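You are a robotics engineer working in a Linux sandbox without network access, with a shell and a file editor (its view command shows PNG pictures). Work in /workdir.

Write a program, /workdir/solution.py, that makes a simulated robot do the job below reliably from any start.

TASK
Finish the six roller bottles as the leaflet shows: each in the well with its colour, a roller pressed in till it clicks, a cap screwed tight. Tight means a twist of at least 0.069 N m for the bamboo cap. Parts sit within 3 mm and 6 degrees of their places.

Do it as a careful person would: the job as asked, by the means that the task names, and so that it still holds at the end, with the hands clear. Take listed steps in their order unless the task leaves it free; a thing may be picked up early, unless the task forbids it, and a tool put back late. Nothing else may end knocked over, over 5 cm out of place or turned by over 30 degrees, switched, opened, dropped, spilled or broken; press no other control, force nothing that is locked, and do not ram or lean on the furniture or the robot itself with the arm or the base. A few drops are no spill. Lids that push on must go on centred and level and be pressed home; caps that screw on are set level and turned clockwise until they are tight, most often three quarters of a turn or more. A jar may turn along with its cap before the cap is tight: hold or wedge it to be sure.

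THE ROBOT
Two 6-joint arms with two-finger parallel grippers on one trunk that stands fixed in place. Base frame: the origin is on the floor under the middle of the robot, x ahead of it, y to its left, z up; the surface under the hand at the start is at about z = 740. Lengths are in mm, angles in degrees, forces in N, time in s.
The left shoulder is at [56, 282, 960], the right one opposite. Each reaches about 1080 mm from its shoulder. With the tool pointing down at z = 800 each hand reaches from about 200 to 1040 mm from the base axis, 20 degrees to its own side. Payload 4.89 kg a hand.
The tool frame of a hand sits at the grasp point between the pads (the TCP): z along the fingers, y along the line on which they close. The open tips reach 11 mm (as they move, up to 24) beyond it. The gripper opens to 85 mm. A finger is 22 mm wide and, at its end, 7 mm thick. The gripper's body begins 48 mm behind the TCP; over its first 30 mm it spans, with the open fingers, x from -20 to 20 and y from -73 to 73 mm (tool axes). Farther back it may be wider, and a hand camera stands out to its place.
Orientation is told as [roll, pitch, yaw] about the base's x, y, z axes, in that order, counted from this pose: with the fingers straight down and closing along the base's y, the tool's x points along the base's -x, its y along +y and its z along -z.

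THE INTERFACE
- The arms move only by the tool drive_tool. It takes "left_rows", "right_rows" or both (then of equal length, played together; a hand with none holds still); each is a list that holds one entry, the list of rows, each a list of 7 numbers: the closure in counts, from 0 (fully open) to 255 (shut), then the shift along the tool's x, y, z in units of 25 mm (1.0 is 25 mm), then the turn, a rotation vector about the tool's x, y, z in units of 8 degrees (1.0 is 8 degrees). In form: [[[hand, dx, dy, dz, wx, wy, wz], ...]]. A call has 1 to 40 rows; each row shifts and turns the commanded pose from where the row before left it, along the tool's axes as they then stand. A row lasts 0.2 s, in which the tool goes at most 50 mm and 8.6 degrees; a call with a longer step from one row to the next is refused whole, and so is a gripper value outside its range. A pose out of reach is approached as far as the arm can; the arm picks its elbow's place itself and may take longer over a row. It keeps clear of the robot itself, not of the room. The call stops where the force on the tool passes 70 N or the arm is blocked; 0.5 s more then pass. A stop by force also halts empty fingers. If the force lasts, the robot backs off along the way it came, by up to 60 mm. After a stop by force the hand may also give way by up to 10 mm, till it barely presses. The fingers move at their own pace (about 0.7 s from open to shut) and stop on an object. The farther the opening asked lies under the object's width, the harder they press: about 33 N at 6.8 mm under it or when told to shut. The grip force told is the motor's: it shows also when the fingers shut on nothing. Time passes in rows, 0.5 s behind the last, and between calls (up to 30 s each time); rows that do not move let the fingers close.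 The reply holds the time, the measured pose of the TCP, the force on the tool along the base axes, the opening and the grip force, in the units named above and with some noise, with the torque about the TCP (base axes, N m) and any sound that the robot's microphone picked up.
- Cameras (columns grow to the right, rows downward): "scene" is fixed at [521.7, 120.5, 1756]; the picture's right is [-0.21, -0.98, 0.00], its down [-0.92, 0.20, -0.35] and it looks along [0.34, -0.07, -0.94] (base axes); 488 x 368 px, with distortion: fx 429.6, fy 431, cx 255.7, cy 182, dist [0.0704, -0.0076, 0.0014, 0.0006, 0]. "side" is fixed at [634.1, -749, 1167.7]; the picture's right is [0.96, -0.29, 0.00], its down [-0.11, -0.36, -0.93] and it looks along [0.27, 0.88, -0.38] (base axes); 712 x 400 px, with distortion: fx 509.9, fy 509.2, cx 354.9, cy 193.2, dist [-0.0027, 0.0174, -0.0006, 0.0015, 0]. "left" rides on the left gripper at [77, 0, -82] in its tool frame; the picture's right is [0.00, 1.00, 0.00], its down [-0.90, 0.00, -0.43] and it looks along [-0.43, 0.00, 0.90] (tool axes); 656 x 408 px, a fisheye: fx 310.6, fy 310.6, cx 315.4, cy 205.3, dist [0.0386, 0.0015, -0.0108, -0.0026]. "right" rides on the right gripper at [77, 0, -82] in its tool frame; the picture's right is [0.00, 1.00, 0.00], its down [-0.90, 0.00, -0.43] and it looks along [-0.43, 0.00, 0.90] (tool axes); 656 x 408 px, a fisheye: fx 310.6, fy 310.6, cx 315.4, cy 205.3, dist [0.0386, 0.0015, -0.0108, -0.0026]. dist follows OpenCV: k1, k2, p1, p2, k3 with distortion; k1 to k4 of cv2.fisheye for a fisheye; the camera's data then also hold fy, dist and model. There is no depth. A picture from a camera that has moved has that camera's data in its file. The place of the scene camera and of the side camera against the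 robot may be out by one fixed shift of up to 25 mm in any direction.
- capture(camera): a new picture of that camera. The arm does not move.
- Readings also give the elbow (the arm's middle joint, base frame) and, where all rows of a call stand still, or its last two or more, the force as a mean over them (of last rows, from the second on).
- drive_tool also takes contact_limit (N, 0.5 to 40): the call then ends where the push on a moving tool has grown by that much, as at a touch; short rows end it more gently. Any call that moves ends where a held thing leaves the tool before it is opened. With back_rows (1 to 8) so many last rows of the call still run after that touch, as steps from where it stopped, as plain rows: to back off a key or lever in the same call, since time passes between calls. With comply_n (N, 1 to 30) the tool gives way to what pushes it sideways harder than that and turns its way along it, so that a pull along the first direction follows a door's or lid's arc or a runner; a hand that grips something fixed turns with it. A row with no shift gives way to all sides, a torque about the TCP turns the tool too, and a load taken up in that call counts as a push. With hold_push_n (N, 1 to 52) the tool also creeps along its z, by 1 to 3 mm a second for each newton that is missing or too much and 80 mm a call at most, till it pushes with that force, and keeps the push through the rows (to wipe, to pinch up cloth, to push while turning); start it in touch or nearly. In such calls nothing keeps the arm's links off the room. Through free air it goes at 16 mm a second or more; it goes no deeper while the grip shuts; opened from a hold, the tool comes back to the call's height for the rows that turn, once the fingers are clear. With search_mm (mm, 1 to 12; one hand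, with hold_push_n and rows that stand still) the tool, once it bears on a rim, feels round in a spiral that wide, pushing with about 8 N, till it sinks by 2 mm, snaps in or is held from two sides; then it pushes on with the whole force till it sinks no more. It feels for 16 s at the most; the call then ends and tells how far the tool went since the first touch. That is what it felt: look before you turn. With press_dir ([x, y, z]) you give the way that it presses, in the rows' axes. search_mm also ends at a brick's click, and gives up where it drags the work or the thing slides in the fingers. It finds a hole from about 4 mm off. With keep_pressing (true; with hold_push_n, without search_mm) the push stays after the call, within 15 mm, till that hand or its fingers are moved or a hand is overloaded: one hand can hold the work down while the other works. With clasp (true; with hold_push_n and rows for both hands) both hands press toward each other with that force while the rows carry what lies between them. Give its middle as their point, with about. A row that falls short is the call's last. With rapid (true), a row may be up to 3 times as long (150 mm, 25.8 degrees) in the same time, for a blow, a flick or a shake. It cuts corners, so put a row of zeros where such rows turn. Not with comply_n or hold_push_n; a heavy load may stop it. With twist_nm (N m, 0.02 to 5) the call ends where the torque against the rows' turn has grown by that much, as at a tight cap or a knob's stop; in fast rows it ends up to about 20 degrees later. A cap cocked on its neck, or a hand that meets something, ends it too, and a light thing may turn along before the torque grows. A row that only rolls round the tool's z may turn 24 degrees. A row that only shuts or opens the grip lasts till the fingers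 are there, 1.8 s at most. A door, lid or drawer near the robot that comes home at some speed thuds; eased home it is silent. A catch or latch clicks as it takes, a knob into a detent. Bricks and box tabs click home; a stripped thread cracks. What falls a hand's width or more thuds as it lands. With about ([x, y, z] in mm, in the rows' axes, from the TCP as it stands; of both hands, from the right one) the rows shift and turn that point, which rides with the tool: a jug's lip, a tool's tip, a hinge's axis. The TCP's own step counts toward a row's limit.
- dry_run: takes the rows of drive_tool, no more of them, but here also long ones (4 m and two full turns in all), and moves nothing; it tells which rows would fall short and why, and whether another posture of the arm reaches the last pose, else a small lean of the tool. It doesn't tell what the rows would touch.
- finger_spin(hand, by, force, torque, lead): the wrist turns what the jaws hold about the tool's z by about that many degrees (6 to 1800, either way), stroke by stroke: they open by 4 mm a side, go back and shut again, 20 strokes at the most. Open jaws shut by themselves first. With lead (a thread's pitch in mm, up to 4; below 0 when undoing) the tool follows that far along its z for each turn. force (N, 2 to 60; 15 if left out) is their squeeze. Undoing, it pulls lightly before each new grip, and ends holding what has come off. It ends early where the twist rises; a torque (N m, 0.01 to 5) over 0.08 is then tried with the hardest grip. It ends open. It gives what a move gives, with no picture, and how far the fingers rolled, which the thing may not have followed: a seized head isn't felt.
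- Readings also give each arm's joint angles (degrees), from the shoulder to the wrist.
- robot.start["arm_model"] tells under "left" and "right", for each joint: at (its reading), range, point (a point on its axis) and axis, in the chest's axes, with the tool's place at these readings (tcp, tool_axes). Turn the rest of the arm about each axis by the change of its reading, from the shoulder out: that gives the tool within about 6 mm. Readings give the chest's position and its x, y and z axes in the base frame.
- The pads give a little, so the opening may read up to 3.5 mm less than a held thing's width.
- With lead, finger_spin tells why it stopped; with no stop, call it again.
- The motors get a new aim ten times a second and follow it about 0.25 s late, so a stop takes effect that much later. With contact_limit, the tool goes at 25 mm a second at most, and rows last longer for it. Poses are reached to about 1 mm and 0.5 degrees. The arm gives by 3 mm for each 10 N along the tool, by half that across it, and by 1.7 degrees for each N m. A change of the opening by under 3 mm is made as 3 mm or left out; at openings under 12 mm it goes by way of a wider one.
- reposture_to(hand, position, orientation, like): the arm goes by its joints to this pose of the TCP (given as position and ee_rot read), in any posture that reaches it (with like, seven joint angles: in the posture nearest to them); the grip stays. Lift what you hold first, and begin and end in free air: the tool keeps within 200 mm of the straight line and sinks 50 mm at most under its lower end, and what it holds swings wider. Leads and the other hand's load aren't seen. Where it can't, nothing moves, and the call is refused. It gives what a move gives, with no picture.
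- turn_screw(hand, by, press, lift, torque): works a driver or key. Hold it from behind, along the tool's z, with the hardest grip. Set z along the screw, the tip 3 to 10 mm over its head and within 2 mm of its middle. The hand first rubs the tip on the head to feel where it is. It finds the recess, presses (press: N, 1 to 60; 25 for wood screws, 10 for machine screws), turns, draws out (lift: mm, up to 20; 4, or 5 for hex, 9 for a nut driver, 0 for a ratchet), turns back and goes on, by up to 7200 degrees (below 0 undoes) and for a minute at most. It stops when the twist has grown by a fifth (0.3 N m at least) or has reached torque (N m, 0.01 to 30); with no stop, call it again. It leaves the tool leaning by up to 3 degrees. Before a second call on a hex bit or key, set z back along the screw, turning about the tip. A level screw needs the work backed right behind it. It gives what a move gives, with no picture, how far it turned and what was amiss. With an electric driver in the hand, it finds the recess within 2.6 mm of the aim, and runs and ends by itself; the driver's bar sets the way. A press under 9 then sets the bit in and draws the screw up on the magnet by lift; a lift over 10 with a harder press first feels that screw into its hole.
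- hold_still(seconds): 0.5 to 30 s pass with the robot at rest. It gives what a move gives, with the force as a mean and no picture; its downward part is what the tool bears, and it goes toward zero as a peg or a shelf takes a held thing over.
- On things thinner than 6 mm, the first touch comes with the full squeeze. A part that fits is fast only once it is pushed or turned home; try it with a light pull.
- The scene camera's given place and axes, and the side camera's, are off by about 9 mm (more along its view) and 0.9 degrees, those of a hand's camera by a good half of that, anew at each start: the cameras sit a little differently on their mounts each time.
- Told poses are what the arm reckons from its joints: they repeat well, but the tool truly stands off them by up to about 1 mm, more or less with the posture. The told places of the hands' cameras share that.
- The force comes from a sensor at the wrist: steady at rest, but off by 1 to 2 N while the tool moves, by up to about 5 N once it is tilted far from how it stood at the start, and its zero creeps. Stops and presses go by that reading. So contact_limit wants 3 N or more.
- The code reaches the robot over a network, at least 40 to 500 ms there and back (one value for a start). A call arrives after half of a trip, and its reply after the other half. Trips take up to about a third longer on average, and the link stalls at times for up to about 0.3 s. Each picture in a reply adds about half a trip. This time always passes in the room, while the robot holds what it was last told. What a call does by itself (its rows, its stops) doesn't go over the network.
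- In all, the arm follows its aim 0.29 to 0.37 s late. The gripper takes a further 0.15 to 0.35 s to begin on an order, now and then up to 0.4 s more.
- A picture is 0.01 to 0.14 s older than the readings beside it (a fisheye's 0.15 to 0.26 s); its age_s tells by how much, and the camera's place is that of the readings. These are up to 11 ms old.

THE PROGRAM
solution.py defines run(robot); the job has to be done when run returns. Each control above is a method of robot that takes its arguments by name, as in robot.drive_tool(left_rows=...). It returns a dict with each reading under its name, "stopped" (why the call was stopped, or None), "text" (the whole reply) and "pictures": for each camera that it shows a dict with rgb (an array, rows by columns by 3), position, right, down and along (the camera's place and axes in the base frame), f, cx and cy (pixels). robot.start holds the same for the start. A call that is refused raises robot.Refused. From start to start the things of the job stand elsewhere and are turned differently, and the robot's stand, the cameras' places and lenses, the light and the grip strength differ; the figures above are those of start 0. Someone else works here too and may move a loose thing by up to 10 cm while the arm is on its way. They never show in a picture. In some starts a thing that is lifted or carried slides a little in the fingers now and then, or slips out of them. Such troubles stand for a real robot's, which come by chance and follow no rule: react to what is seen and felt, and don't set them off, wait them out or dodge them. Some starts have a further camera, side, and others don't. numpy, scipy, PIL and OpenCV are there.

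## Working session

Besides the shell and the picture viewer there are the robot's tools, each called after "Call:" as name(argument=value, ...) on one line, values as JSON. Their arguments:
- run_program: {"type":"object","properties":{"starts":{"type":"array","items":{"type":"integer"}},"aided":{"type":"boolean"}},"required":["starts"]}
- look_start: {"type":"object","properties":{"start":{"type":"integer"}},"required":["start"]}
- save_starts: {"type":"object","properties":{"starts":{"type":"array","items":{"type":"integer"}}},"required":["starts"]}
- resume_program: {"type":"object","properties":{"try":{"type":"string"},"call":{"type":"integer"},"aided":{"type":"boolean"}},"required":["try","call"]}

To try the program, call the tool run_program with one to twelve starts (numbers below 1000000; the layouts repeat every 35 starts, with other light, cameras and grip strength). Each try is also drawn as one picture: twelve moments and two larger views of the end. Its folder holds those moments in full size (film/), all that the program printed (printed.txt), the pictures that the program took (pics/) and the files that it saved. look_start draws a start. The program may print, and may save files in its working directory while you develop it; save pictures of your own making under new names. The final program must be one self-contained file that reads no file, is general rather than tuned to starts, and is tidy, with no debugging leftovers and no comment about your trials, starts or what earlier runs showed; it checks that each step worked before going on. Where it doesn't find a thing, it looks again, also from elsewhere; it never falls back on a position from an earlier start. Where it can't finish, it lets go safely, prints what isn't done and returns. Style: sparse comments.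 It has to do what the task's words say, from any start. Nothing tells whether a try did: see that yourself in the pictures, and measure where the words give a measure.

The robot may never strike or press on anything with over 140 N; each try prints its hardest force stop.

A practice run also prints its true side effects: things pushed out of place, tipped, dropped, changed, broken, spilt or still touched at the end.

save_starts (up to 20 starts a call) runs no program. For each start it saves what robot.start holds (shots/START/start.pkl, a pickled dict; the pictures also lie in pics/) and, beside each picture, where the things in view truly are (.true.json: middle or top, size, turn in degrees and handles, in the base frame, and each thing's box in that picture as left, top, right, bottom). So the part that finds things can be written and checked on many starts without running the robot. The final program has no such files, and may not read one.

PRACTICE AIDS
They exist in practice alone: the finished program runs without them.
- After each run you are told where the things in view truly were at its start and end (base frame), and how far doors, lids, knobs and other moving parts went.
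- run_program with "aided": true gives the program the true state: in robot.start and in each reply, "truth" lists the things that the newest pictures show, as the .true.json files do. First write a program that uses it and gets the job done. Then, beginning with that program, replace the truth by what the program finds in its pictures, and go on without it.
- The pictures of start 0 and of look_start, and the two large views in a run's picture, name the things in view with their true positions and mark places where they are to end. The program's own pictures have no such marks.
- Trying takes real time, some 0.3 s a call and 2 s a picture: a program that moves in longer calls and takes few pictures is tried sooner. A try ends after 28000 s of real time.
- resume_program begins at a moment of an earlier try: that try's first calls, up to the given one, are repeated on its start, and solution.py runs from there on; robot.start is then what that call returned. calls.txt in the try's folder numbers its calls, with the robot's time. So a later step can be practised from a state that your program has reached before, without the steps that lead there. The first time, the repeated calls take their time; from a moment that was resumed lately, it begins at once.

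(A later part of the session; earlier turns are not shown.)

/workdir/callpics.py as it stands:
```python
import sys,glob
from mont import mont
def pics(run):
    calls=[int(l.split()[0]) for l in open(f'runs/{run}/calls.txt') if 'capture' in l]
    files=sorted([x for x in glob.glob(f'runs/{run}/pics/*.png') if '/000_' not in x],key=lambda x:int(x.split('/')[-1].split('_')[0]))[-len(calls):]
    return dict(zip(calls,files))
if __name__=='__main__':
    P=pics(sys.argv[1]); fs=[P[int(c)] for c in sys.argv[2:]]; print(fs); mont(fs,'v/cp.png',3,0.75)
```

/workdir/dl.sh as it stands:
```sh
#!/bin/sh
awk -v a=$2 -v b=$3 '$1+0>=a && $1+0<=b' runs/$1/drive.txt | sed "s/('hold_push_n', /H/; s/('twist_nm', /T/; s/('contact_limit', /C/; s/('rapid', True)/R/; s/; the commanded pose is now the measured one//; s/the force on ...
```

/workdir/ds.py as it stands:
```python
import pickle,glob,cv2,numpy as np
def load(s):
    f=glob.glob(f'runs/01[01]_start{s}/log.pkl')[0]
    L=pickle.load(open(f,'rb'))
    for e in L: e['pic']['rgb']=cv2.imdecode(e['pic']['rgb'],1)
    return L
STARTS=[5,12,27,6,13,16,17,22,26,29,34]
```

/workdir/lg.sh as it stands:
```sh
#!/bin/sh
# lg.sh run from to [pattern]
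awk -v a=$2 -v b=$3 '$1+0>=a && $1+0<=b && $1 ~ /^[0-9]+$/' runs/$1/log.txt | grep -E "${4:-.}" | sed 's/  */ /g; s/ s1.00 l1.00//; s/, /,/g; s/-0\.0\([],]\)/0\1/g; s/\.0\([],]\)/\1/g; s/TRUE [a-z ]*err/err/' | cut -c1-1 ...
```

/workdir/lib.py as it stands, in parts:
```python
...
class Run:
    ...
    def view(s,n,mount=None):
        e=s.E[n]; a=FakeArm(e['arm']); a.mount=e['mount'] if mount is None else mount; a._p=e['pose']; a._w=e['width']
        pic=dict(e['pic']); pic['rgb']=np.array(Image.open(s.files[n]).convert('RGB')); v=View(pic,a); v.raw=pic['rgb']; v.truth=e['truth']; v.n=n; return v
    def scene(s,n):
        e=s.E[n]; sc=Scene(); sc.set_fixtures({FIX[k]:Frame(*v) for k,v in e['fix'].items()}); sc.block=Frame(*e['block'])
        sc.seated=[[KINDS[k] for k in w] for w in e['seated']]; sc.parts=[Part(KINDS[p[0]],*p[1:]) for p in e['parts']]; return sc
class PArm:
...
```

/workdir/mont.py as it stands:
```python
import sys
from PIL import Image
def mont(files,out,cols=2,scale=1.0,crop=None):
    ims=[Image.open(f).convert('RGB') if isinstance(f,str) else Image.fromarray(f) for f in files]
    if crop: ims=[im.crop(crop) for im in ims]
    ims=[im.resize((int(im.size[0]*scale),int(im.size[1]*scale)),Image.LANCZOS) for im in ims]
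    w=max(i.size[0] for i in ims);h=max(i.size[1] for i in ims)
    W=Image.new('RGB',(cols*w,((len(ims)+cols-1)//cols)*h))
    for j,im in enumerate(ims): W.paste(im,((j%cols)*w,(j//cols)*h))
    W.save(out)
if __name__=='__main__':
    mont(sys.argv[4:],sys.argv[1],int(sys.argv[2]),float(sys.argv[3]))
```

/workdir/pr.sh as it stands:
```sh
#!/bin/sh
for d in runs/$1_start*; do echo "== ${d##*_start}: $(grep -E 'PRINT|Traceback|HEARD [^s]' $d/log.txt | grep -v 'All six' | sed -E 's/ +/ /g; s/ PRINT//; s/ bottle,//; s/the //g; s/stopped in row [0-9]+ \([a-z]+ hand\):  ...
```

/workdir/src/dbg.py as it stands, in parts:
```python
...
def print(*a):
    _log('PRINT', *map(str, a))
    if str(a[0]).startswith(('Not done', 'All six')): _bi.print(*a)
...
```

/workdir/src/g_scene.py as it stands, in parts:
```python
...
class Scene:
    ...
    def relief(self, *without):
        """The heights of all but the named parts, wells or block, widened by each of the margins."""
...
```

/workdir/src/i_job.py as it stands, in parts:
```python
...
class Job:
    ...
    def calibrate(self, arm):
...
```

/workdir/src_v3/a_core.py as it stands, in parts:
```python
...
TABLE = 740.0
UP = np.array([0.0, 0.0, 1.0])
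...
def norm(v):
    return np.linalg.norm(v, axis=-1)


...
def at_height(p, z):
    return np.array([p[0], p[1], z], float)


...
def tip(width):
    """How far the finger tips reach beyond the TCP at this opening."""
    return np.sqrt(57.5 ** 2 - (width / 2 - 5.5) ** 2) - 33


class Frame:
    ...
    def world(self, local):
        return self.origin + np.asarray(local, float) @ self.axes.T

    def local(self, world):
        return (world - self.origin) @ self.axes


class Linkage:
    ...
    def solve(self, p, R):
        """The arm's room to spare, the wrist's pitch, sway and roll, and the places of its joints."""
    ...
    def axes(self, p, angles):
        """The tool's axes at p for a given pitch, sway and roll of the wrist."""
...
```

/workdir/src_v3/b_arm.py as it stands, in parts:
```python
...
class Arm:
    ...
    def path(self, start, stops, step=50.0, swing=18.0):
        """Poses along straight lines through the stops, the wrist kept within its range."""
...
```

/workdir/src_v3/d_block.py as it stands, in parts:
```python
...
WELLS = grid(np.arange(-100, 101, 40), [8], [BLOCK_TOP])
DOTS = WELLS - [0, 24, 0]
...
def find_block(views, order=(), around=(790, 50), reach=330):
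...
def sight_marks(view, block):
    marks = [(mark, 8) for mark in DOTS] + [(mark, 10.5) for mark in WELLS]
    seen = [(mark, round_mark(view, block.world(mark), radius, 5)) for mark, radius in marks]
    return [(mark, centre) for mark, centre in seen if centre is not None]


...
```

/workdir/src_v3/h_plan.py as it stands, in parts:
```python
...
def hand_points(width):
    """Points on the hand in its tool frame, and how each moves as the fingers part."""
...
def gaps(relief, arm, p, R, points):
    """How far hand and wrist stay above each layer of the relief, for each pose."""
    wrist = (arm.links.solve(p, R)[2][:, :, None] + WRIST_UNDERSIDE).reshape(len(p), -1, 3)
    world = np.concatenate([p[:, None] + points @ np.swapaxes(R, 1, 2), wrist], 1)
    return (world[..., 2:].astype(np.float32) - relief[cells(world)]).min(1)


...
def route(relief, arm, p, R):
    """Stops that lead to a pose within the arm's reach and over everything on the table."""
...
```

Call:
run_program(starts=[177,183,184,191,193,194,195,196,198], aided=true)

```text
start 177: the program ran to its end; ended at 2029 s after 1005 calls; force stops 0; side effects: none; picture: runs/029_start177/film.png
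truly, at the start (base frame, mm): bottle block middle [813.0, 117.0, 752.0], turned -66.0 degrees; purple roller bottle middle [955.0, 336.0, 772.0], turned -79.0 degrees; blue roller bottle middle [756.0, 296.0, 780.0], turned 144.0 degrees; green roller bottle middle [891.0, 400.0, 780.0], turned -131.0 degrees; yellow roller bottle middle [862.0, 516.0, 780.0], turned 60.0 degrees; orange roller bottle middle [910.0, 472.0, 780.0], turned -117.0 degrees; pink roller bottle middle [843.0, 310.0, 780.0], turned 22.0 degrees; steel roller middle [743.0, -127.0, 755.0], turned 3.0 degrees; bamboo cap middle [799.0, -182.0, 758.0], turned -173.0 degrees; steel roller middle [715.0, -20.0, 747.0], turned -17.0 degrees; bamboo cap middle [831.0, -17.0, 750.0], turned -135.0 degrees; steel roller middle [652.0, -255.0, 747.0], turned -168.0 degrees; bamboo cap middle [934.0, -87.0, 758.0], turned -111.0 degrees; steel roller middle [916.0, -134.0, 755.0], turned 123.0 degrees; bamboo cap middle [987.0, -247.0, 750.0], turned -136.0 degrees; steel roller middle [850.0, -272.0, 755.0], turned 37.0 degrees
truly, at the end (base frame, mm): bottle block middle [812.0, 115.0, 752.0], turned -66.0 degrees; purple roller bottle middle [777.0, 210.0, 778.0], turned -65.0 degrees; blue roller bottle middle [794.0, 173.0, 778.0], turned -66.0 degrees; green roller bottle middle [810.0, 137.0, 778.0], turned -68.0 degrees; yellow roller bottle middle [827.0, 101.0, 778.0], turned -67.0 degrees; orange roller bottle middle [843.0, 63.0, 778.0], turned -68.0 degrees; pink roller bottle middle [859.0, 27.0, 778.0], turned -69.0 degrees; steel roller middle [794.0, 173.0, 814.0], turned 106.0 degrees; bamboo cap middle [794.0, 173.0, 815.0], turned 139.0 degrees; steel roller middle [859.0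, 27.0, 814.0], turned 107.0 degrees; bamboo cap middle [810.0, 137.0, 815.0], turned 167.0 degrees; steel roller middle [777.0, 210.0, 814.0], turned 61.0 degrees; bamboo cap middle [843.0, 63.0, 815.0], turned 45.0 degrees; steel roller middle [843.0, 63.0, 814.0], turned 164.0 degrees; bamboo cap middle [859.0, 27.0, 815.0], turned -2.0 degrees; steel roller middle [827.0, 101.0, 814.0], turned -124.0 degrees
All six bottles are finished.

start 183: the program ran to its end; ended at 2059 s after 1110 calls; force stops 0; side effects: none; picture: runs/029_start183/film.png
truly, at the start (base frame, mm): bottle block middle [872.0, 101.0, 752.0], turned -90.0 degrees; purple roller bottle middle [747.0, 537.0, 750.0], turned 1.0 degrees; blue roller bottle middle [886.0, 286.0, 780.0], turned -7.0 degrees; green roller bottle middle [809.0, 467.0, 780.0], turned -10.0 degrees; yellow roller bottle middle [869.0, 468.0, 780.0], turned -33.0 degrees; orange roller bottle middle [977.0, 441.0, 750.0], turned 93.0 degrees; pink roller bottle middle [799.0, 374.0, 780.0], turned -122.0 degrees; steel roller middle [621.0, -38.0, 747.0], turned 172.0 degrees; bamboo cap middle [784.0, -258.0, 758.0], turned 98.0 degrees; steel roller middle [706.0, -305.0, 747.0], turned 11.0 degrees; bamboo cap middle [808.0, -138.0, 758.0], turned 94.0 degrees; steel roller middle [673.0, -259.0, 747.0], turned -136.0 degrees; bamboo cap middle [853.0, -276.0, 758.0], turned 165.0 degrees; steel roller middle [976.0, -139.0, 747.0], turned -44.0 degrees; bamboo cap middle [819.0, -59.0, 758.0], turned 99.0 degrees; steel roller middle [964.0, -230.0, 747.0], turned -27.0 degrees
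truly, at the end (base frame, mm): bottle block middle [870.0, 101.0, 752.0], turned -90.0 degrees; purple roller bottle middle [877.0, 200.0, 778.0], turned -88.0 degrees; blue roller bottle middle [877.0, 161.0, 778.0], turned -85.0 degrees; green roller bottle middle [877.0, 120.0, 778.0], turned -85.0 degrees; yellow roller bottle middle [876.0, 80.0, 778.0], turned -82.0 degrees; orange roller bottle middle [876.0, 41.0, 778.0], turned -91.0 degrees; pink roller bottle middle [876.0, 0.0, 778.0], turned -95.0 degrees; steel roller middle [877.0, 120.0, 814.0], turned 110.0 degrees; bamboo cap middle [877.0, 200.0, 815.0], turned -49.0 degrees; steel roller middle [877.0, 161.0, 814.0], turned 48.0 degrees; bamboo cap middle [877.0, 161.0, 815.0], turned 50.0 degrees; steel roller middle [877.0, 200.0, 814.0], turned 33.0 degrees; bamboo cap middle [876.0, 80.0, 815.0], turned 125.0 degrees; steel roller middle [876.0, 80.0, 814.0], turned -119.0 degrees; bamboo cap middle [877.0, 120.0, 815.0], turned -45.0 degrees; steel roller middle [876.0, 41.0, 814.0], turned -152.0 degrees
All six bottles are finished.

start 184: the program ran to its end; ended at 2155 s after 1111 calls; force stops 0; side effects: none; picture: runs/029_start184/film.png
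truly, at the start (base frame, mm): bottle block middle [825.0, 45.0, 752.0], turned -7.0 degrees; purple roller bottle middle [880.0, 207.0, 772.0], turned 81.0 degrees; blue roller bottle middle [936.0, 372.0, 780.0], turned -143.0 degrees; green roller bottle middle [801.0, 393.0, 780.0], turned -163.0 degrees; yellow roller bottle middle [929.0, 284.0, 780.0], turned -107.0 degrees; orange roller bottle middle [877.0, 473.0, 772.0], turned -164.0 degrees; pink roller bottle middle [768.0, 436.0, 780.0], turned -11.0 degrees; steel roller middle [667.0, -229.0, 747.0], turned 108.0 degrees; bamboo cap middle [915.0, -250.0, 758.0], turned -121.0 degrees; steel roller middle [667.0, -204.0, 747.0], turned 52.0 degrees; bamboo cap middle [921.0, -162.0, 758.0], turned 96.0 degrees; steel roller middle [710.0, -296.0, 755.0], turned -52.0 degrees; bamboo cap middle [761.0, -301.0, 758.0], turned 25.0 degrees; steel roller middle [819.0, -205.0, 755.0], turned -4.0 degrees; bamboo cap middle [753.0, -222.0, 758.0], turned -10.0 degrees; steel roller middle [815.0, -94.0, 755.0], turned -121.0 degrees
truly, at the end (base frame, mm): bottle block middle [824.0, 43.0, 752.0], turned -7.0 degrees; purple roller bottle middle [725.0, 62.0, 778.0], turned -6.0 degrees; blue roller bottle middle [765.0, 57.0, 778.0], turned -2.0 degrees; green roller bottle middle [805.0, 52.0, 778.0], turned -6.0 degrees; yellow roller bottle middle [845.0, 47.0, 778.0], turned -9.0 degrees; orange roller bottle middle [884.0, 41.0, 778.0], turned -8.0 degrees; pink roller bottle middle [924.0, 36.0, 778.0], turned -11.0 degrees; steel roller middle [725.0, 62.0, 814.0], turned -12.0 degrees; bamboo cap middle [845.0, 47.0, 815.0], turned -114.0 degrees; steel roller middle [805.0, 52.0,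 814.0], turned 1.0 degrees; bamboo cap middle [884.0, 41.0, 815.0], turned 7.0 degrees; steel roller middle [765.0, 57.0, 814.0], turned 79.0 degrees; bamboo cap middle [765.0, 57.0, 815.0], turned 119.0 degrees; steel roller middle [884.0, 41.0, 814.0], turned 72.0 degrees; bamboo cap middle [725.0, 62.0, 815.0], turned 140.0 degrees; steel roller middle [845.0, 47.0, 814.0], turned 162.0 degrees
All six bottles are finished.

start 191: the program ran to its end; ended at 78 s after 48 calls; force stops 0; side effects: none; picture: runs/029_start191/film.png
truly, at the start (base frame, mm): bottle block middle [748.0, 131.0, 752.0], turned -14.0 degrees; purple roller bottle middle [748.0, 284.0, 780.0], turned -147.0 degrees; blue roller bottle middle [970.0, 313.0, 764.0], turned 40.0 degrees; green roller bottle middle [858.0, 260.0, 772.0], turned -52.0 degrees; yellow roller bottle middle [873.0, 505.0, 780.0], turned 172.0 degrees; orange roller bottle middle [821.0, 555.0, 750.0], turned 0.0 degrees; pink roller bottle middle [920.0, 484.0, 780.0], turned -115.0 degrees; steel roller middle [648.0, -85.0, 747.0], turned 40.0 degrees; bamboo cap middle [841.0, -384.0, 750.0], turned -83.0 degrees; steel roller middle [692.0, -212.0, 755.0], turned 45.0 degrees; bamboo cap middle [1018.0, -119.0, 750.0], turned -162.0 degrees; steel roller middle [697.0, -315.0, 747.0], turned 35.0 degrees; bamboo cap middle [820.0, -53.0, 758.0], turned 94.0 degrees; steel roller middle [750.0, -118.0, 755.0], turned -78.0 degrees; bamboo cap middle [932.0, 25.0, 750.0], turned 80.0 degrees; steel roller middle [936.0, -264.0, 755.0], turned 39.0 degrees
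truly, at the end (base frame, mm): bottle block middle [748.0, 131.0, 752.0], turned -14.0 degrees; purple roller bottle middle [748.0, 284.0, 780.0], turned -147.0 degrees; blue roller bottle middle [970.0, 313.0, 764.0], turned 40.0 degrees; green roller bottle middle [858.0, 260.0, 772.0], turned -52.0 degrees; yellow roller bottle middle [873.0, 505.0, 780.0], turned 172.0 degrees; orange roller bottle middle [821.0, 555.0, 750.0], turned 0.0 degrees; pink roller bottle middle [920.0, 484.0, 780.0], turned -115.0 degrees; steel roller middle [648.0, -85.0, 747.0], turned 40.0 degrees; bamboo cap middle [841.0, -384.0, 750.0], turned -83.0 degrees; steel roller middle [692.0, -212.0, 755.0], turned 45.0 degrees; bamboo cap middle [1018.0, -119.0, 750.0], turned -162.0 degrees; steel roller middle [697.0, -315.0, 747.0], turned 35.0 degrees; bamboo cap middle [820.0, -53.0, 758.0], turned 94.0 degrees; steel roller middle [750.0, -118.0, 755.0], turned -78.0 degrees; bamboo cap middle [932.0, 25.0, 750.0], turned 80.0 degrees; steel roller middle [936.0, -264.0, 755.0], turned 39.0 degrees
Not done: all six bottles

start 193: the program ran to its end; ended at 2077 s after 1073 calls; force stops 0; side effects: none; picture: runs/029_start193/film.png
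truly, at the start (base frame, mm): bottle block middle [754.0, 51.0, 752.0], turned -80.0 degrees; purple roller bottle middle [823.0, 291.0, 780.0], turned -130.0 degrees; blue roller bottle middle [881.0, 491.0, 750.0], turned -4.0 degrees; green roller bottle middle [797.0, 366.0, 780.0], turned -99.0 degrees; yellow roller bottle middle [810.0, 240.0, 780.0], turned -141.0 degrees; orange roller bottle middle [937.0, 313.0, 780.0], turned -162.0 degrees; pink roller bottle middle [931.0, 180.0, 750.0], turned -1.0 degrees; steel roller middle [655.0, -211.0, 747.0], turned 139.0 degrees; bamboo cap middle [873.0, -141.0, 758.0], turned 152.0 degrees; steel roller middle [644.0, -301.0, 747.0], turned -75.0 degrees; bamboo cap middle [783.0, -322.0, 758.0], turned 165.0 degrees; steel roller middle [739.0, -334.0, 755.0], turned -146.0 degrees; bamboo cap middle [831.0, -52.0, 750.0], turned -76.0 degrees; steel roller middle [863.0, -305.0, 755.0], turned -12.0 degrees; bamboo cap middle [797.0, -260.0, 758.0], turned 178.0 degrees; steel roller middle [955.0, -186.0, 747.0], turned 17.0 degrees
truly, at the end (base frame, mm): bottle block middle [752.0, 51.0, 752.0], turned -80.0 degrees; purple roller bottle middle [742.0, 151.0, 778.0], turned -79.0 degrees; blue roller bottle middle [749.0, 112.0, 778.0], turned -78.0 degrees; green roller bottle middle [756.0, 71.0, 778.0], turned -78.0 degrees; yellow roller bottle middle [762.0, 32.0, 778.0], turned -80.0 degrees; orange roller bottle middle [770.0, -7.0, 778.0], turned -79.0 degrees; pink roller bottle middle [777.0, -46.0, 778.0], turned -79.0 degrees; steel roller middle [762.0, 32.0, 814.0], turned -78.0 degrees; bamboo cap middle [777.0, -46.0, 815.0], turned 73.0 degrees; steel roller middle [742.0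, 151.0, 814.0], turned -166.0 degrees; bamboo cap middle [742.0, 151.0, 815.0], turned -143.0 degrees; steel roller middle [749.0, 112.0, 814.0], turned -175.0 degrees; bamboo cap middle [762.0, 32.0, 815.0], turned -160.0 degrees; steel roller middle [756.0, 71.0, 814.0], turned -168.0 degrees; bamboo cap middle [756.0, 71.0, 815.0], turned -132.0 degrees; steel roller middle [770.0, -7.0, 814.0], turned -87.0 degrees
All six bottles are finished.

start 194: the program ran to its end; ended at 1729 s after 935 calls; force stops 0; side effects: none; picture: runs/029_start194/film.png
truly, at the start (base frame, mm): bottle block middle [891.0, 161.0, 752.0], turned 133.0 degrees; purple roller bottle middle [926.0, 542.0, 780.0], turned -25.0 degrees; blue roller bottle middle [973.0, 514.0, 780.0], turned 96.0 degrees; green roller bottle middle [978.0, 386.0, 780.0], turned 12.0 degrees; yellow roller bottle middle [863.0, 383.0, 780.0], turned -170.0 degrees; orange roller bottle middle [818.0, 335.0, 780.0], turned 136.0 degrees; pink roller bottle middle [851.0, 558.0, 780.0], turned 34.0 degrees; steel roller middle [717.0, -38.0, 747.0], turned 13.0 degrees; bamboo cap middle [951.0, -226.0, 758.0], turned 13.0 degrees; steel roller middle [722.0, -258.0, 747.0], turned -9.0 degrees; bamboo cap middle [884.0, -298.0, 750.0], turned 84.0 degrees; steel roller middle [682.0, -189.0, 747.0], turned 124.0 degrees; bamboo cap middle [835.0, -225.0, 758.0], turned 68.0 degrees; steel roller middle [932.0, -134.0, 755.0], turned 27.0 degrees; bamboo cap middle [1007.0, -186.0, 755.0], turned 0.0 degrees; steel roller middle [868.0, -90.0, 755.0], turned -89.0 degrees
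truly, at the end (base frame, mm): bottle block middle [890.0, 162.0, 752.0], turned 132.0 degrees; purple roller bottle middle [951.0, 83.0, 778.0], turned 125.0 degrees; blue roller bottle middle [924.0, 113.0, 778.0], turned 131.0 degrees; green roller bottle middle [898.0, 142.0, 778.0], turned 128.0 degrees; yellow roller bottle middle [871.0, 172.0, 778.0], turned 134.0 degrees; orange roller bottle middle [844.0, 201.0, 778.0], turned 132.0 degrees; pink roller bottle middle [817.0, 231.0, 778.0], turned 136.0 degrees; steel roller middle [951.0, 83.0, 814.0], turned -173.0 degrees; bamboo cap middle [871.0, 172.0, 815.0], turned 106.0 degrees; steel roller middle [924.0, 113.0, 814.0], turned -8.0 degrees; bamboo cap middle [898.0, 142.0, 815.0], turned -95.0 degrees; steel roller middle [898.0, 142.0, 814.0], turned -152.0 degrees; bamboo cap middle [951.0, 83.0, 815.0], turned 110.0 degrees; steel roller middle [844.0, 201.0, 814.0], turned -104.0 degrees; bamboo cap middle [844.0, 201.0, 815.0], turned -159.0 degrees; steel roller middle [871.0, 172.0, 814.0], turned 103.0 degrees
All six bottles are finished.

start 195: the program ran to its end; ended at 1962 s after 999 calls; force stops 0; side effects: none; picture: runs/029_start195/film.png
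truly, at the start (base frame, mm): bottle block middle [739.0, 104.0, 752.0], turned -160.0 degrees; purple roller bottle middle [799.0, 280.0, 780.0], turned 23.0 degrees; blue roller bottle middle [807.0, 504.0, 780.0], turned 11.0 degrees; green roller bottle middle [805.0, 366.0, 780.0], turned 114.0 degrees; yellow roller bottle middle [750.0, 281.0, 780.0], turned 119.0 degrees; orange roller bottle middle [881.0, 228.0, 750.0], turned 175.0 degrees; pink roller bottle middle [862.0, 481.0, 780.0], turned -44.0 degrees; steel roller middle [677.0, -127.0, 747.0], turned -165.0 degrees; bamboo cap middle [869.0, -109.0, 758.0], turned 166.0 degrees; steel roller middle [639.0, -71.0, 747.0], turned -52.0 degrees; bamboo cap middle [814.0, 4.0, 750.0], turned -86.0 degrees; steel roller middle [658.0, -197.0, 747.0], turned 165.0 degrees; bamboo cap middle [858.0, -203.0, 758.0], turned -142.0 degrees; steel roller middle [866.0, -24.0, 747.0], turned 178.0 degrees; bamboo cap middle [839.0, -280.0, 758.0], turned -3.0 degrees; steel roller middle [941.0, -270.0, 755.0], turned 174.0 degrees
truly, at the end (base frame, mm): bottle block middle [738.0, 105.0, 752.0], turned -160.0 degrees; purple roller bottle middle [834.0, 133.0, 778.0], turned -159.0 degrees; blue roller bottle middle [797.0, 119.0, 778.0], turned -155.0 degrees; green roller bottle middle [760.0, 106.0, 778.0], turned -160.0 degrees; yellow roller bottle middle [722.0, 90.0, 778.0], turned -153.0 degrees; orange roller bottle middle [685.0, 76.0, 778.0], turned -159.0 degrees; pink roller bottle middle [646.0, 63.0, 778.0], turned -158.0 degrees; steel roller middle [797.0, 119.0, 814.0], turned 145.0 degrees; bamboo cap middle [685.0, 76.0, 815.0], turned 11.0 degrees; steel roller middle [760.0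, 106.0, 814.0], turned -40.0 degrees; bamboo cap middle [797.0, 119.0, 815.0], turned -135.0 degrees; steel roller middle [834.0, 133.0, 814.0], turned -36.0 degrees; bamboo cap middle [722.0, 90.0, 815.0], turned 77.0 degrees; steel roller middle [722.0, 90.0, 814.0], turned -165.0 degrees; bamboo cap middle [760.0, 106.0, 815.0], turned 106.0 degrees; steel roller middle [646.0, 63.0, 814.0], turned -118.0 degrees
All six bottles are finished.

start 196: the program ran to its end; ended at 1865 s after 1002 calls; force stops 0; side effects: none; picture: runs/029_start196/film.png
truly, at the start (base frame, mm): bottle block middle [783.0, 141.0, 752.0], turned -4.0 degrees; purple roller bottle middle [885.0, 459.0, 780.0], turned -72.0 degrees; blue roller bottle middle [801.0, 404.0, 780.0], turned 161.0 degrees; green roller bottle middle [940.0, 362.0, 780.0], turned 107.0 degrees; yellow roller bottle middle [887.0, 528.0, 780.0], turned 47.0 degrees; orange roller bottle middle [899.0, 397.0, 780.0], turned 83.0 degrees; pink roller bottle middle [934.0, 422.0, 780.0], turned -164.0 degrees; steel roller middle [704.0, 12.0, 747.0], turned -177.0 degrees; bamboo cap middle [952.0, 55.0, 750.0], turned -55.0 degrees; steel roller middle [684.0, -178.0, 747.0], turned 47.0 degrees; bamboo cap middle [1029.0, -58.0, 750.0], turned 45.0 degrees; steel roller middle [686.0, -160.0, 747.0], turned -110.0 degrees; bamboo cap middle [802.0, -125.0, 758.0], turned 2.0 degrees; steel roller middle [883.0, -148.0, 755.0], turned 93.0 degrees; bamboo cap middle [925.0, -161.0, 758.0], turned 133.0 degrees; steel roller middle [885.0, -228.0, 755.0], turned 164.0 degrees
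truly, at the end (base frame, mm): bottle block middle [785.0, 141.0, 752.0], turned -4.0 degrees; purple roller bottle middle [686.0, 154.0, 778.0], turned -4.0 degrees; blue roller bottle middle [725.0, 152.0, 778.0], turned -4.0 degrees; green roller bottle middle [765.0, 150.0, 778.0], turned -2.0 degrees; yellow roller bottle middle [806.0, 146.0, 778.0], turned -2.0 degrees; orange roller bottle middle [846.0, 144.0, 778.0], turned -3.0 degrees; pink roller bottle middle [885.0, 142.0, 778.0], turned -1.0 degrees; steel roller middle [885.0, 142.0, 814.0], turned -73.0 degrees; bamboo cap middle [846.0, 144.0, 815.0], turned -149.0 degrees; steel roller middle [686.0, 154.0, 814.0], turned -142.0 degrees; bamboo cap middle [885.0, 142.0, 815.0], turned 5.0 degrees; steel roller middle [725.0, 152.0, 814.0], turned -167.0 degrees; bamboo cap middle [725.0, 152.0, 815.0], turned -135.0 degrees; steel roller middle [765.0, 150.0, 814.0], turned -64.0 degrees; bamboo cap middle [806.0, 146.0, 815.0], turned 55.0 degrees; steel roller middle [806.0, 146.0, 814.0], turned 14.0 degrees
All six bottles are finished.

start 198: the program ran to its end; ended at 2081 s after 984 calls; force stops 0; side effects: none; picture: runs/029_start198/film.png
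truly, at the start (base frame, mm): bottle block middle [832.0, -94.0, 752.0], turned 157.0 degrees; purple roller bottle middle [882.0, 156.0, 780.0], turned -124.0 degrees; blue roller bottle middle [975.0, 375.0, 772.0], turned -115.0 degrees; green roller bottle middle [876.0, 280.0, 780.0], turned -68.0 degrees; yellow roller bottle middle [907.0, 338.0, 780.0], turned -54.0 degrees; orange roller bottle middle [986.0, 260.0, 780.0], turned -1.0 degrees; pink roller bottle middle [981.0, 195.0, 780.0], turned -100.0 degrees; steel roller middle [702.0, -286.0, 747.0], turned 171.0 degrees; bamboo cap middle [794.0, -251.0, 758.0], turned -172.0 degrees; steel roller middle [729.0, -438.0, 750.0], turned 57.0 degrees; bamboo cap middle [946.0, -301.0, 758.0], turned 115.0 degrees; steel roller middle [770.0, -414.0, 755.0], turned 77.0 degrees; bamboo cap middle [874.0, -237.0, 758.0], turned 142.0 degrees; steel roller middle [837.0, -500.0, 747.0], turned 123.0 degrees; bamboo cap middle [863.0, -292.0, 758.0], turned 138.0 degrees; steel roller middle [926.0, -474.0, 747.0], turned 11.0 degrees
truly, at the end (base frame, mm): bottle block middle [831.0, -93.0, 752.0], turned 157.0 degrees; purple roller bottle middle [920.0, -140.0, 778.0], turned 154.0 degrees; blue roller bottle middle [883.0, -124.0, 778.0], turned 154.0 degrees; green roller bottle middle [847.0, -108.0, 778.0], turned 154.0 degrees; yellow roller bottle middle [810.0, -93.0, 778.0], turned 156.0 degrees; orange roller bottle middle [773.0, -77.0, 778.0], turned 157.0 degrees; pink roller bottle middle [736.0, -60.0, 778.0], turned 161.0 degrees; steel roller middle [847.0, -108.0, 814.0], turned 156.0 degrees; bamboo cap middle [920.0, -140.0, 815.0], turned -160.0 degrees; steel roller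 middle [736.0, -60.0, 814.0], turned -110.0 degrees; bamboo cap middle [773.0, -77.0, 815.0], turned 122.0 degrees; steel roller middle [920.0, -140.0, 814.0], turned -135.0 degrees; bamboo cap middle [847.0, -108.0, 815.0], turned 28.0 degrees; steel roller middle [810.0, -93.0, 814.0], turned 41.0 degrees; bamboo cap middle [883.0, -124.0, 815.0], turned 88.0 degrees; steel roller middle [773.0, -77.0, 814.0], turned 115.0 degrees
All six bottles are finished.
```

```bash
cd /workdir; ./pr.sh 029; cut -c1-160 runs/029_start191/log.txt | grep -v "recover\|PRINT" | head -20; python callpics.py 029_start191 $(grep capture runs/029_start191/calls.txt | awk '{print $1}' | sed -n '1,4p;6,7p')
```

```text
== 177:  394 purple cap: cap is not in fingers;
== 183:  190 orange seating: orange bottle did not go in; 792 pink cap: cap is not in fingers; 923 green label: fingers met cap; 934 green label: fingers met cap;
== 184:  60 getting ready: right arm was stopped: held thing left tool;1032 pink label: label does not face front;1090 pink label: label does not face front;
== 191:  15 getting ready: block's marks were not seen well; 25 getting ready: block's marks were not seen well; 35 getting ready: block's marks were not seen well; 45 getting ready: block's marks were not seen well; 48 Not done: all six bottles;
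== 193:  834 blue label: fingers met cap; 896 blue label: label does not face front;
== 194: 
== 195:  847 green label: fingers met cap; 894 yellow label: fingers met cap;
== 196:  792 purple label: fingers met cap;
== 198:  379 pink roller: roller sat badly;
   0 overview
   7 calibrate left
  15  !! calibrate the block's marks were not seen well
  17 calibrate left
  25  !! calibrate the block's marks were not seen well
  27 calibrate left
  35  !! calibrate the block's marks were not seen well
  37 calibrate left
  45  !! calibrate the block's marks were not seen well
  48 real 106 cpu 16 rss 261
['runs/029_start191/pics/003_left.png', 'runs/029_start191/pics/006_left.png', 'runs/029_start191/pics/008_left.png', 'runs/029_start191/pics/011_left.png', 'runs/029_start191/pics/015_left.png', 'runs/029_start191/pics/018_left.png']
```

View /workdir/v/cp.png

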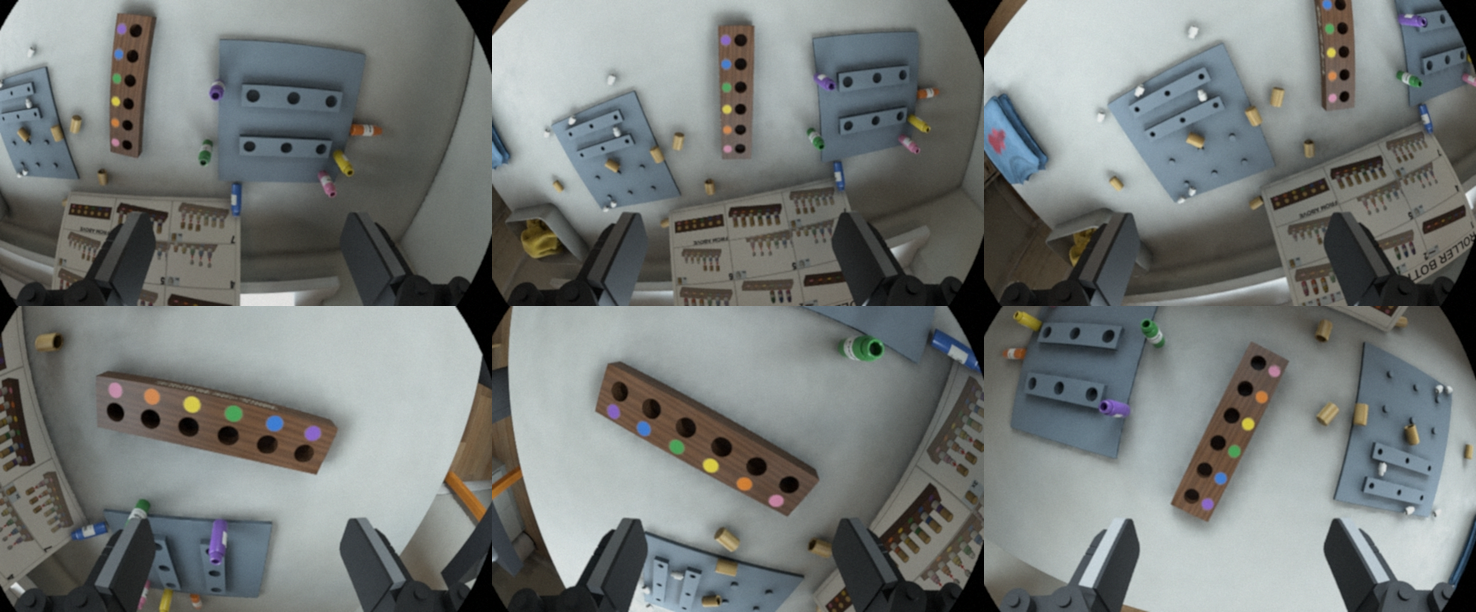

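```bash
cd /workdir && cat > t72.py <<'E'
from lib import *
r=Run('029_start191')
for k in range(2):
    V=[r.view(n) for n in range(3+4*k,7+4*k)]; a=V[0].arm
    for v in V: v.arm=a
    b=find_block(V[-1:],(),(748,131),130); print('last',b.origin.round(1),round(b.yaw,1))
    for v in V:
        try:
            f=find_block([v],(),b.origin,40); S=sight_marks(v,f)
            print(v.n,f.origin.round(1),round(f.yaw,1),norm(f.world(DOTS)-b.world(DOTS)).max().round(),len(S),'scale',len(S)>2 and (np.ptp([f.local(c)[0] for m,c in S])/np.ptp([m[0] for m,c in S])).round(3))
        except Setback as e: print(v.n,e)
    import lib; ls=lib.least_squares
    def spy(*A,**K):
        f=ls(*A,**K)
        if len(f.x)==9: print(f.x.round(1),np.percentile(norm(f.fun.reshape(-1,2)),[50,90]).round(2))
        return f
    lib.least_squares=spy
    try: calibrate(a,V,b)
    except Setback as e: print(e)
    lib.least_squares=ls
E
python t72.py; grep -B3 -A1 "!! " runs/029_start195/log.txt | cut -c1-140; ./dl.sh 029_start195 844 848; ./dl.sh 029_start196 790 793
```

```text
last [748.6 119.7   0. ] 344.4
3 [743.5 126.1   0. ] 343.0 10.0 6 scale 1.106
4 [746.7 127.9   0. ] 346.0 11.0 7 scale 1.071
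5 [791.8 115.    0. ] 344.2 44.0 8 scale 1.079
6 [748.5 119.6   0. ] 344.6 0.0 11 scale 1.063
[747.7 129.7 346.1  -5.8  -5.4  19.4  -0.1  -0.1  -0.4] [0.24 0.72]
the block's marks were not seen well
last [748.2 123.6   0. ] 344.5
7 [737.8 126.8   0. ] 343.2 12.0 9 scale 1.076
8 [706.7 139.3   0. ] 345.7 44.0 3 scale 1.088
9 [754.4 128.2   0. ] 344.2 8.0 8 scale 1.092
10 [748.4 123.8   0. ] 344.4 0.0 10 scale 1.065
[747.8 129.9 345.8  -6.   -8.4  19.3  -0.1   0.5  -0.2] [0.37 2.13]
the block's marks were not seen well
845 r n19 [R] [578.9,139.9,881.6] [0.0,-0.2,-162.9] [-0.4,1.1,-0.5] [-0.17,-0.06,-0.01] 30.9  
846 r n18 [C4)] [578.4,139.6,853.8] [0.0,-0.2,-163.0] [-1.0,0.9,1.4] [-0.14,-0.13,0.0] 30.9 stopped in row 14: CONTACT; the commanded pose now lies on the row's line, as far along as the tool got 
847 r n7 [C4)] [578.5,139.7,853.8] [0.0,-0.2,-163.0] [-0.1,0.9,1.6] [-0.15,0.0,0.01] 30.9 stopped in row 3: CONTACT; the commanded pose now lies on the row's line, as far along as the tool got 
848 r n1 [] [578.5,139.7,853.9] [-0.1,-0.2,-163.0] [-0.4,0.7,1.1] [-0.1,-0.04,0.0] 30.9  
790 r n20 [R] [600.9,160.3,880.9] [0.1,-0.3,-162.6] [-0.2,0.0,-0.3] [0.06,-0.03,-0.02] 30.8  
791 r n18 [C4)] [600.9,160.5,854.1] [0.1,-0.3,-162.6] [0.4,-0.2,1.1] [0.05,0.09,0.0] 30.8 stopped in row 14: CONTACT; the commanded pose now lies on the row's line, as far along as the tool got 
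792 r n7 [C4)] [600.5,160.6,854.1] [0.0,-0.1,-162.6] [0.8,-0.2,0.2] [0.05,0.13,0.0] 30.8 stopped in row 3: CONTACT; the commanded pose now lies on the row's line, as far along as the tool got 
793 r n1 [] [600.4,160.6,854.1] [0.0,-0.1,-162.6] [0.7,-0.2,0.3] [0.04,0.12,-0.01] 30.8  
```

```bash
cd /workdir; ./lg.sh 029_start195 834 856 | cut -c1-150; ./lg.sh 029_start196 780 800 | cut -c1-150;  ./dl.sh 029_start196 783 789 | cut -c1-120; python - <<'E'
from lib import *
for run,a,b in (('029_start195',838,853),('029_start196',783,798),('029_start183',913,940),('029_start193',825,840)):
    r=Run(run)
    print(run,[(e['call'],[(t['centre'][:2],t['yaw']) for t in e['truth'] if 'block' in t['name']]) for e in r.E if a<=e['call']<=b])
E
```

```text
 834 =track_block v126 F(570.6,119.6,-89.8) err[-0.4,-0.4]
 834 =locate_block F(570.6,119.6,-89.8)
 838 =label_bearing blue bottle 178 true [-177] want -179.82 [v127,v128] [39,48]
 840 =track_block v129 F(570.8,119.3,-89.9) err[-0.2,-0.7]
 840 =locate_block F(570.8,119.3,-89.9)
 844 =label_bearing green bottle -120 true [-122] want -179.85 [v130,v131] [37,48]
 847 =lower [578.8,139.4,837.6] 16.18
 847 PRINT green bottle,label: the fingers met the cap
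 847 recover
 851 =track_block v132 None 
 851 =track_block v132 F(578.1,145.6,273.1) err[-0.9,-0.4]
 851 =locate_block F(578.1,145.6,273.1)
 855 =label_bearing green bottle -115 true [-119] want -176.90 [v133,v134] [37,48]
 781 =twist -0.02 [600.4,160.9,837.4]
 785 =track_block v112 F(590.6,60.6,-91.1) err[-0.4,-0.4]
 785 =locate_block F(590.6,60.6,-91.1)
 789 =label_bearing purple bottle -176 true [-175] want 178.94 [v113,v114] [38,48]
 792 =lower [600.5,160.4,837.6] 16.48
 792 PRINT purple bottle,label: the fingers met the cap
 792 recover
 796 =track_block v115 None 
 796 =track_block v115 F(595.2,70.3,270.1) err[1.2,0.3]
 796 =locate_block F(595.2,70.3,270.1)
 800 =label_bearing purple bottle 177 true [-175] want -179.93 [v116,v117] [28,49]
783 r n4 [] [600.0,160.4,875.7] [0.0,-0.1,20.0] [-0.6,-0.5,-0.6] [0.11,-0.06,-0.01] 27.6  
784 r n4 [] [563.9,89.7,906.7] [-0.7,-6.4,19.6] [0.0,-0.8,-0.5] [0.14,0.02,0.01] 84.8  
786 r n11 [R] [609.0,170.4,869.7] [-9.9,-18.2,-127.6] [0.7,1.1,-1.3] [-0.13,0.15,-0.01] 84.8  
788 r n6 [R] [627.0,45.5,839.7] [-41.7,17.0,-141.1] [-0.6,-0.9,-3.5] [0.41,0.03,-0.03] 84.8  
029_start195 [(838, [([571.0, 120.0], -90.0)]), (840, [([571.0, 120.0], -90.0)]), (842, [([571.0, 120.0], -90.0)]), (844, [([571.0, 120.0], -90.0)]), (851, [([579.0, 146.0], -87.0)]), (853, [([579.0, 146.0], -87.0)])]
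029_start196 [(785, [([591.0, 61.0], -91.0)]), (787, [([591.0, 61.0], -91.0)]), (789, [([591.0, 61.0], -91.0)]), (796, [([594.0, 70.0], -91.0)]), (798, [([594.0, 70.0], -91.0)])]
029_start183 [(914, [([559.0, 120.0], -91.0)]), (916, [([559.0, 120.0], -91.0)]), (918, [([559.0, 120.0], -91.0)]), (920, [([559.0, 120.0], -91.0)]), (927, [([579.0, 131.0], -84.0)]), (929, [([579.0, 131.0], -84.0)]), (931, [([579.0, 131.0], -84.0)]), (938, [([583.0, 142.0], -82.0)]), (940, [([583.0, 142.0], -82.0)])]
029_start193 [(825, [([591.0, 61.0], -90.0)]), (827, [([591.0, 61.0], -90.0)]), (829, [([591.0, 61.0], -90.0)]), (831, [([591.0, 61.0], -90.0)]), (838, [([599.0, 77.0], -89.0)]), (840, [([599.0, 77.0], -89.0)])]
```

```bash
cd /workdir && cat > t73.py <<'E'
from lib import *
for run,call,well in (('029_start195',844,2),('029_start196',789,0),('029_start183',920,2),('029_start193',831,1)):
    r=Run(run); n=[e['call'] for e in r.E].index(call); sc=r.scene(n); rel=sc.relief()
    a=PArm(-1,31); a.aim=r.E[n]['pose']
    p=at_height(sc.block.world(WELLS[well]),TABLE+tip(31)); R=a.links.axes(p,[0,0,-160])
    st=route(rel,a,p+118*UP,R); ps,Rs=map(np.array,zip(*a.path(a.aim,st)))
    print(run,len(st),a.links.solve(*a.aim)[1].round())
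    for w in (31,85):
        g=gaps(rel,a,ps,Rs,hand_points(w)[0]); print('  ',w,g[:9,0].round(),g[:9,3].round())
E
python t73.py; grep -h "label_bearing pink" runs/029_start184/log.txt | cut -c1-100;  grep -h "label_bearing blue" runs/029_start193/log.txt | cut -c1-100; for s in 183 194 195; do grep label_bearing runs/029_start$s/log.txt | awk '{l[$3]=$3" "$5" "$7" "$9" "$11} END{for(k in l) printf "%s; ", l[k]; print ""}'; done
```

```text
029_start195 1 [-21.  53. 125.]
   31 [ 5.  6. -3. -2. -8. -5. -9. -4. -1.] [-26. -22. -14.  -9.  -8.  -9.  -9.  -7.  -4.]
   85 [39. 40. 40. 25.  7. -7. -7. -1. 43.] [ 29.  22.  14.   6.  -1.  -7. -10.  -9.  -5.]
029_start196 1 [ -6.  44. 147.]
   31 [ 8. 11.  1. -3. -4. -6. -6. -4. -2.] [-25. -18.  -5.  -6.  -7.  -8.  -8.  -6.  -4.]
   85 [29. 27. 40. 31. 11. -3. -2. -1. 53.] [26. 20. 14.  8.  2. -3. -5. -5. -2.]
029_start183 1 [  1.  39. 165.]
   31 [ 2.  5. -2. -5. -2. -3. -6. -1. -2.] [-25. -23. -16. -13.  -7.  -8.  -8.  -7.  -5.]
   85 [25. 29. 41. 45. 45. 27. 13.  2.  4.] [25. 21. 15. 10.  5.  1. -2. -3. -2.]
029_start193 1 [ -7.  45. 143.]
   31 [-0. -2. -2. -5. -3. -7. -2. -3.  2.] [-24. -17.  -5.  -6.  -7.  -8.  -8.  -6.  -3.]
   85 [33. 28. 62. 33. 18.  1. -6.  1. 39.] [26. 20. 14.  7.  2. -3. -6. -6. -2.]
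 978  =label_bearing pink bottle 120 true [125] want -179.67 [v169,v170] [48,48]
 995  =label_bearing pink bottle -169 true [-175] want -179.65 [v172,v173] [48,48]
1008  =label_bearing pink bottle 164 true [174] want -179.68 [v175,v176] [48,48]
1025  =label_bearing pink bottle -155 true [-169] want -179.64 [v178,v179] [48,49]
1040  =label_bearing pink bottle -1 true [166] want -179.60 [v181,v182] [49,48]
1053  =label_bearing pink bottle -11 true [-13] want -179.68 [v184,v185] [48,49]
1066  =label_bearing pink bottle 167 true [178] want -179.69 [v187,v188] [49,48]
1083  =label_bearing pink bottle -165 true [-168] want 179.91 [v190,v191] [48,49]
1098  =label_bearing pink bottle -178 true [177] want 179.87 [v193,v194] [48,48]
 831  =label_bearing blue bottle -123 true [-122] want 179.91 [v124,v125] [40,46]
 842  =label_bearing blue bottle -123 true [-121] want -178.75 [v127,v128] [31,50]
 855  =label_bearing blue bottle 173 true [-176] want -178.87 [v130,v131] [37,50]
 872  =label_bearing blue bottle -169 true [-168] want -178.72 [v133,v134] [41,48]
 885  =label_bearing blue bottle 176 true [-178] want -178.79 [v136,v137] [34,50]
 904  =label_bearing blue bottle -169 true [-173] want -178.68 [v139,v140] [41,48]
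 917  =label_bearing blue bottle 176 true [177] want -178.74 [v142,v143] [38,50]
 934  =label_bearing blue bottle 179 true [-176] want -178.62 [v145,v146] [33,48]
orange -163 [-166] -165.40 [40,48]; purple -180 [-179] 179.26 [31,49]; yellow -164 [-157] -164.94 [31,48]; pink -167 [-170] -165.56 [48,48]; green -170 [-167] -172.42 [30,48]; blue -180 [-177] 179.17 [37,49]; 
orange -2 [-1] -0.58 [49,49]; purple -1 [-4] -0.25 [48,47]; yellow 2 [2] -0.37 [47,48]; pink -1 [0] -0.56 [47,47]; green -2 [-3] 0.11 [47,48]; blue 1 [1] -0.03 [48,49]; 
orange -175 [-174] -174.48 [42,48]; purple -178 [-179] -179.91 [19,50]; yellow -172 [-168] -174.40 [30,50]; pink -174 [-173] -174.52 [44,49]; green -176 [-177] -176.26 [37,48]; blue 178 [-177] -179.82 [39,48]; 
```

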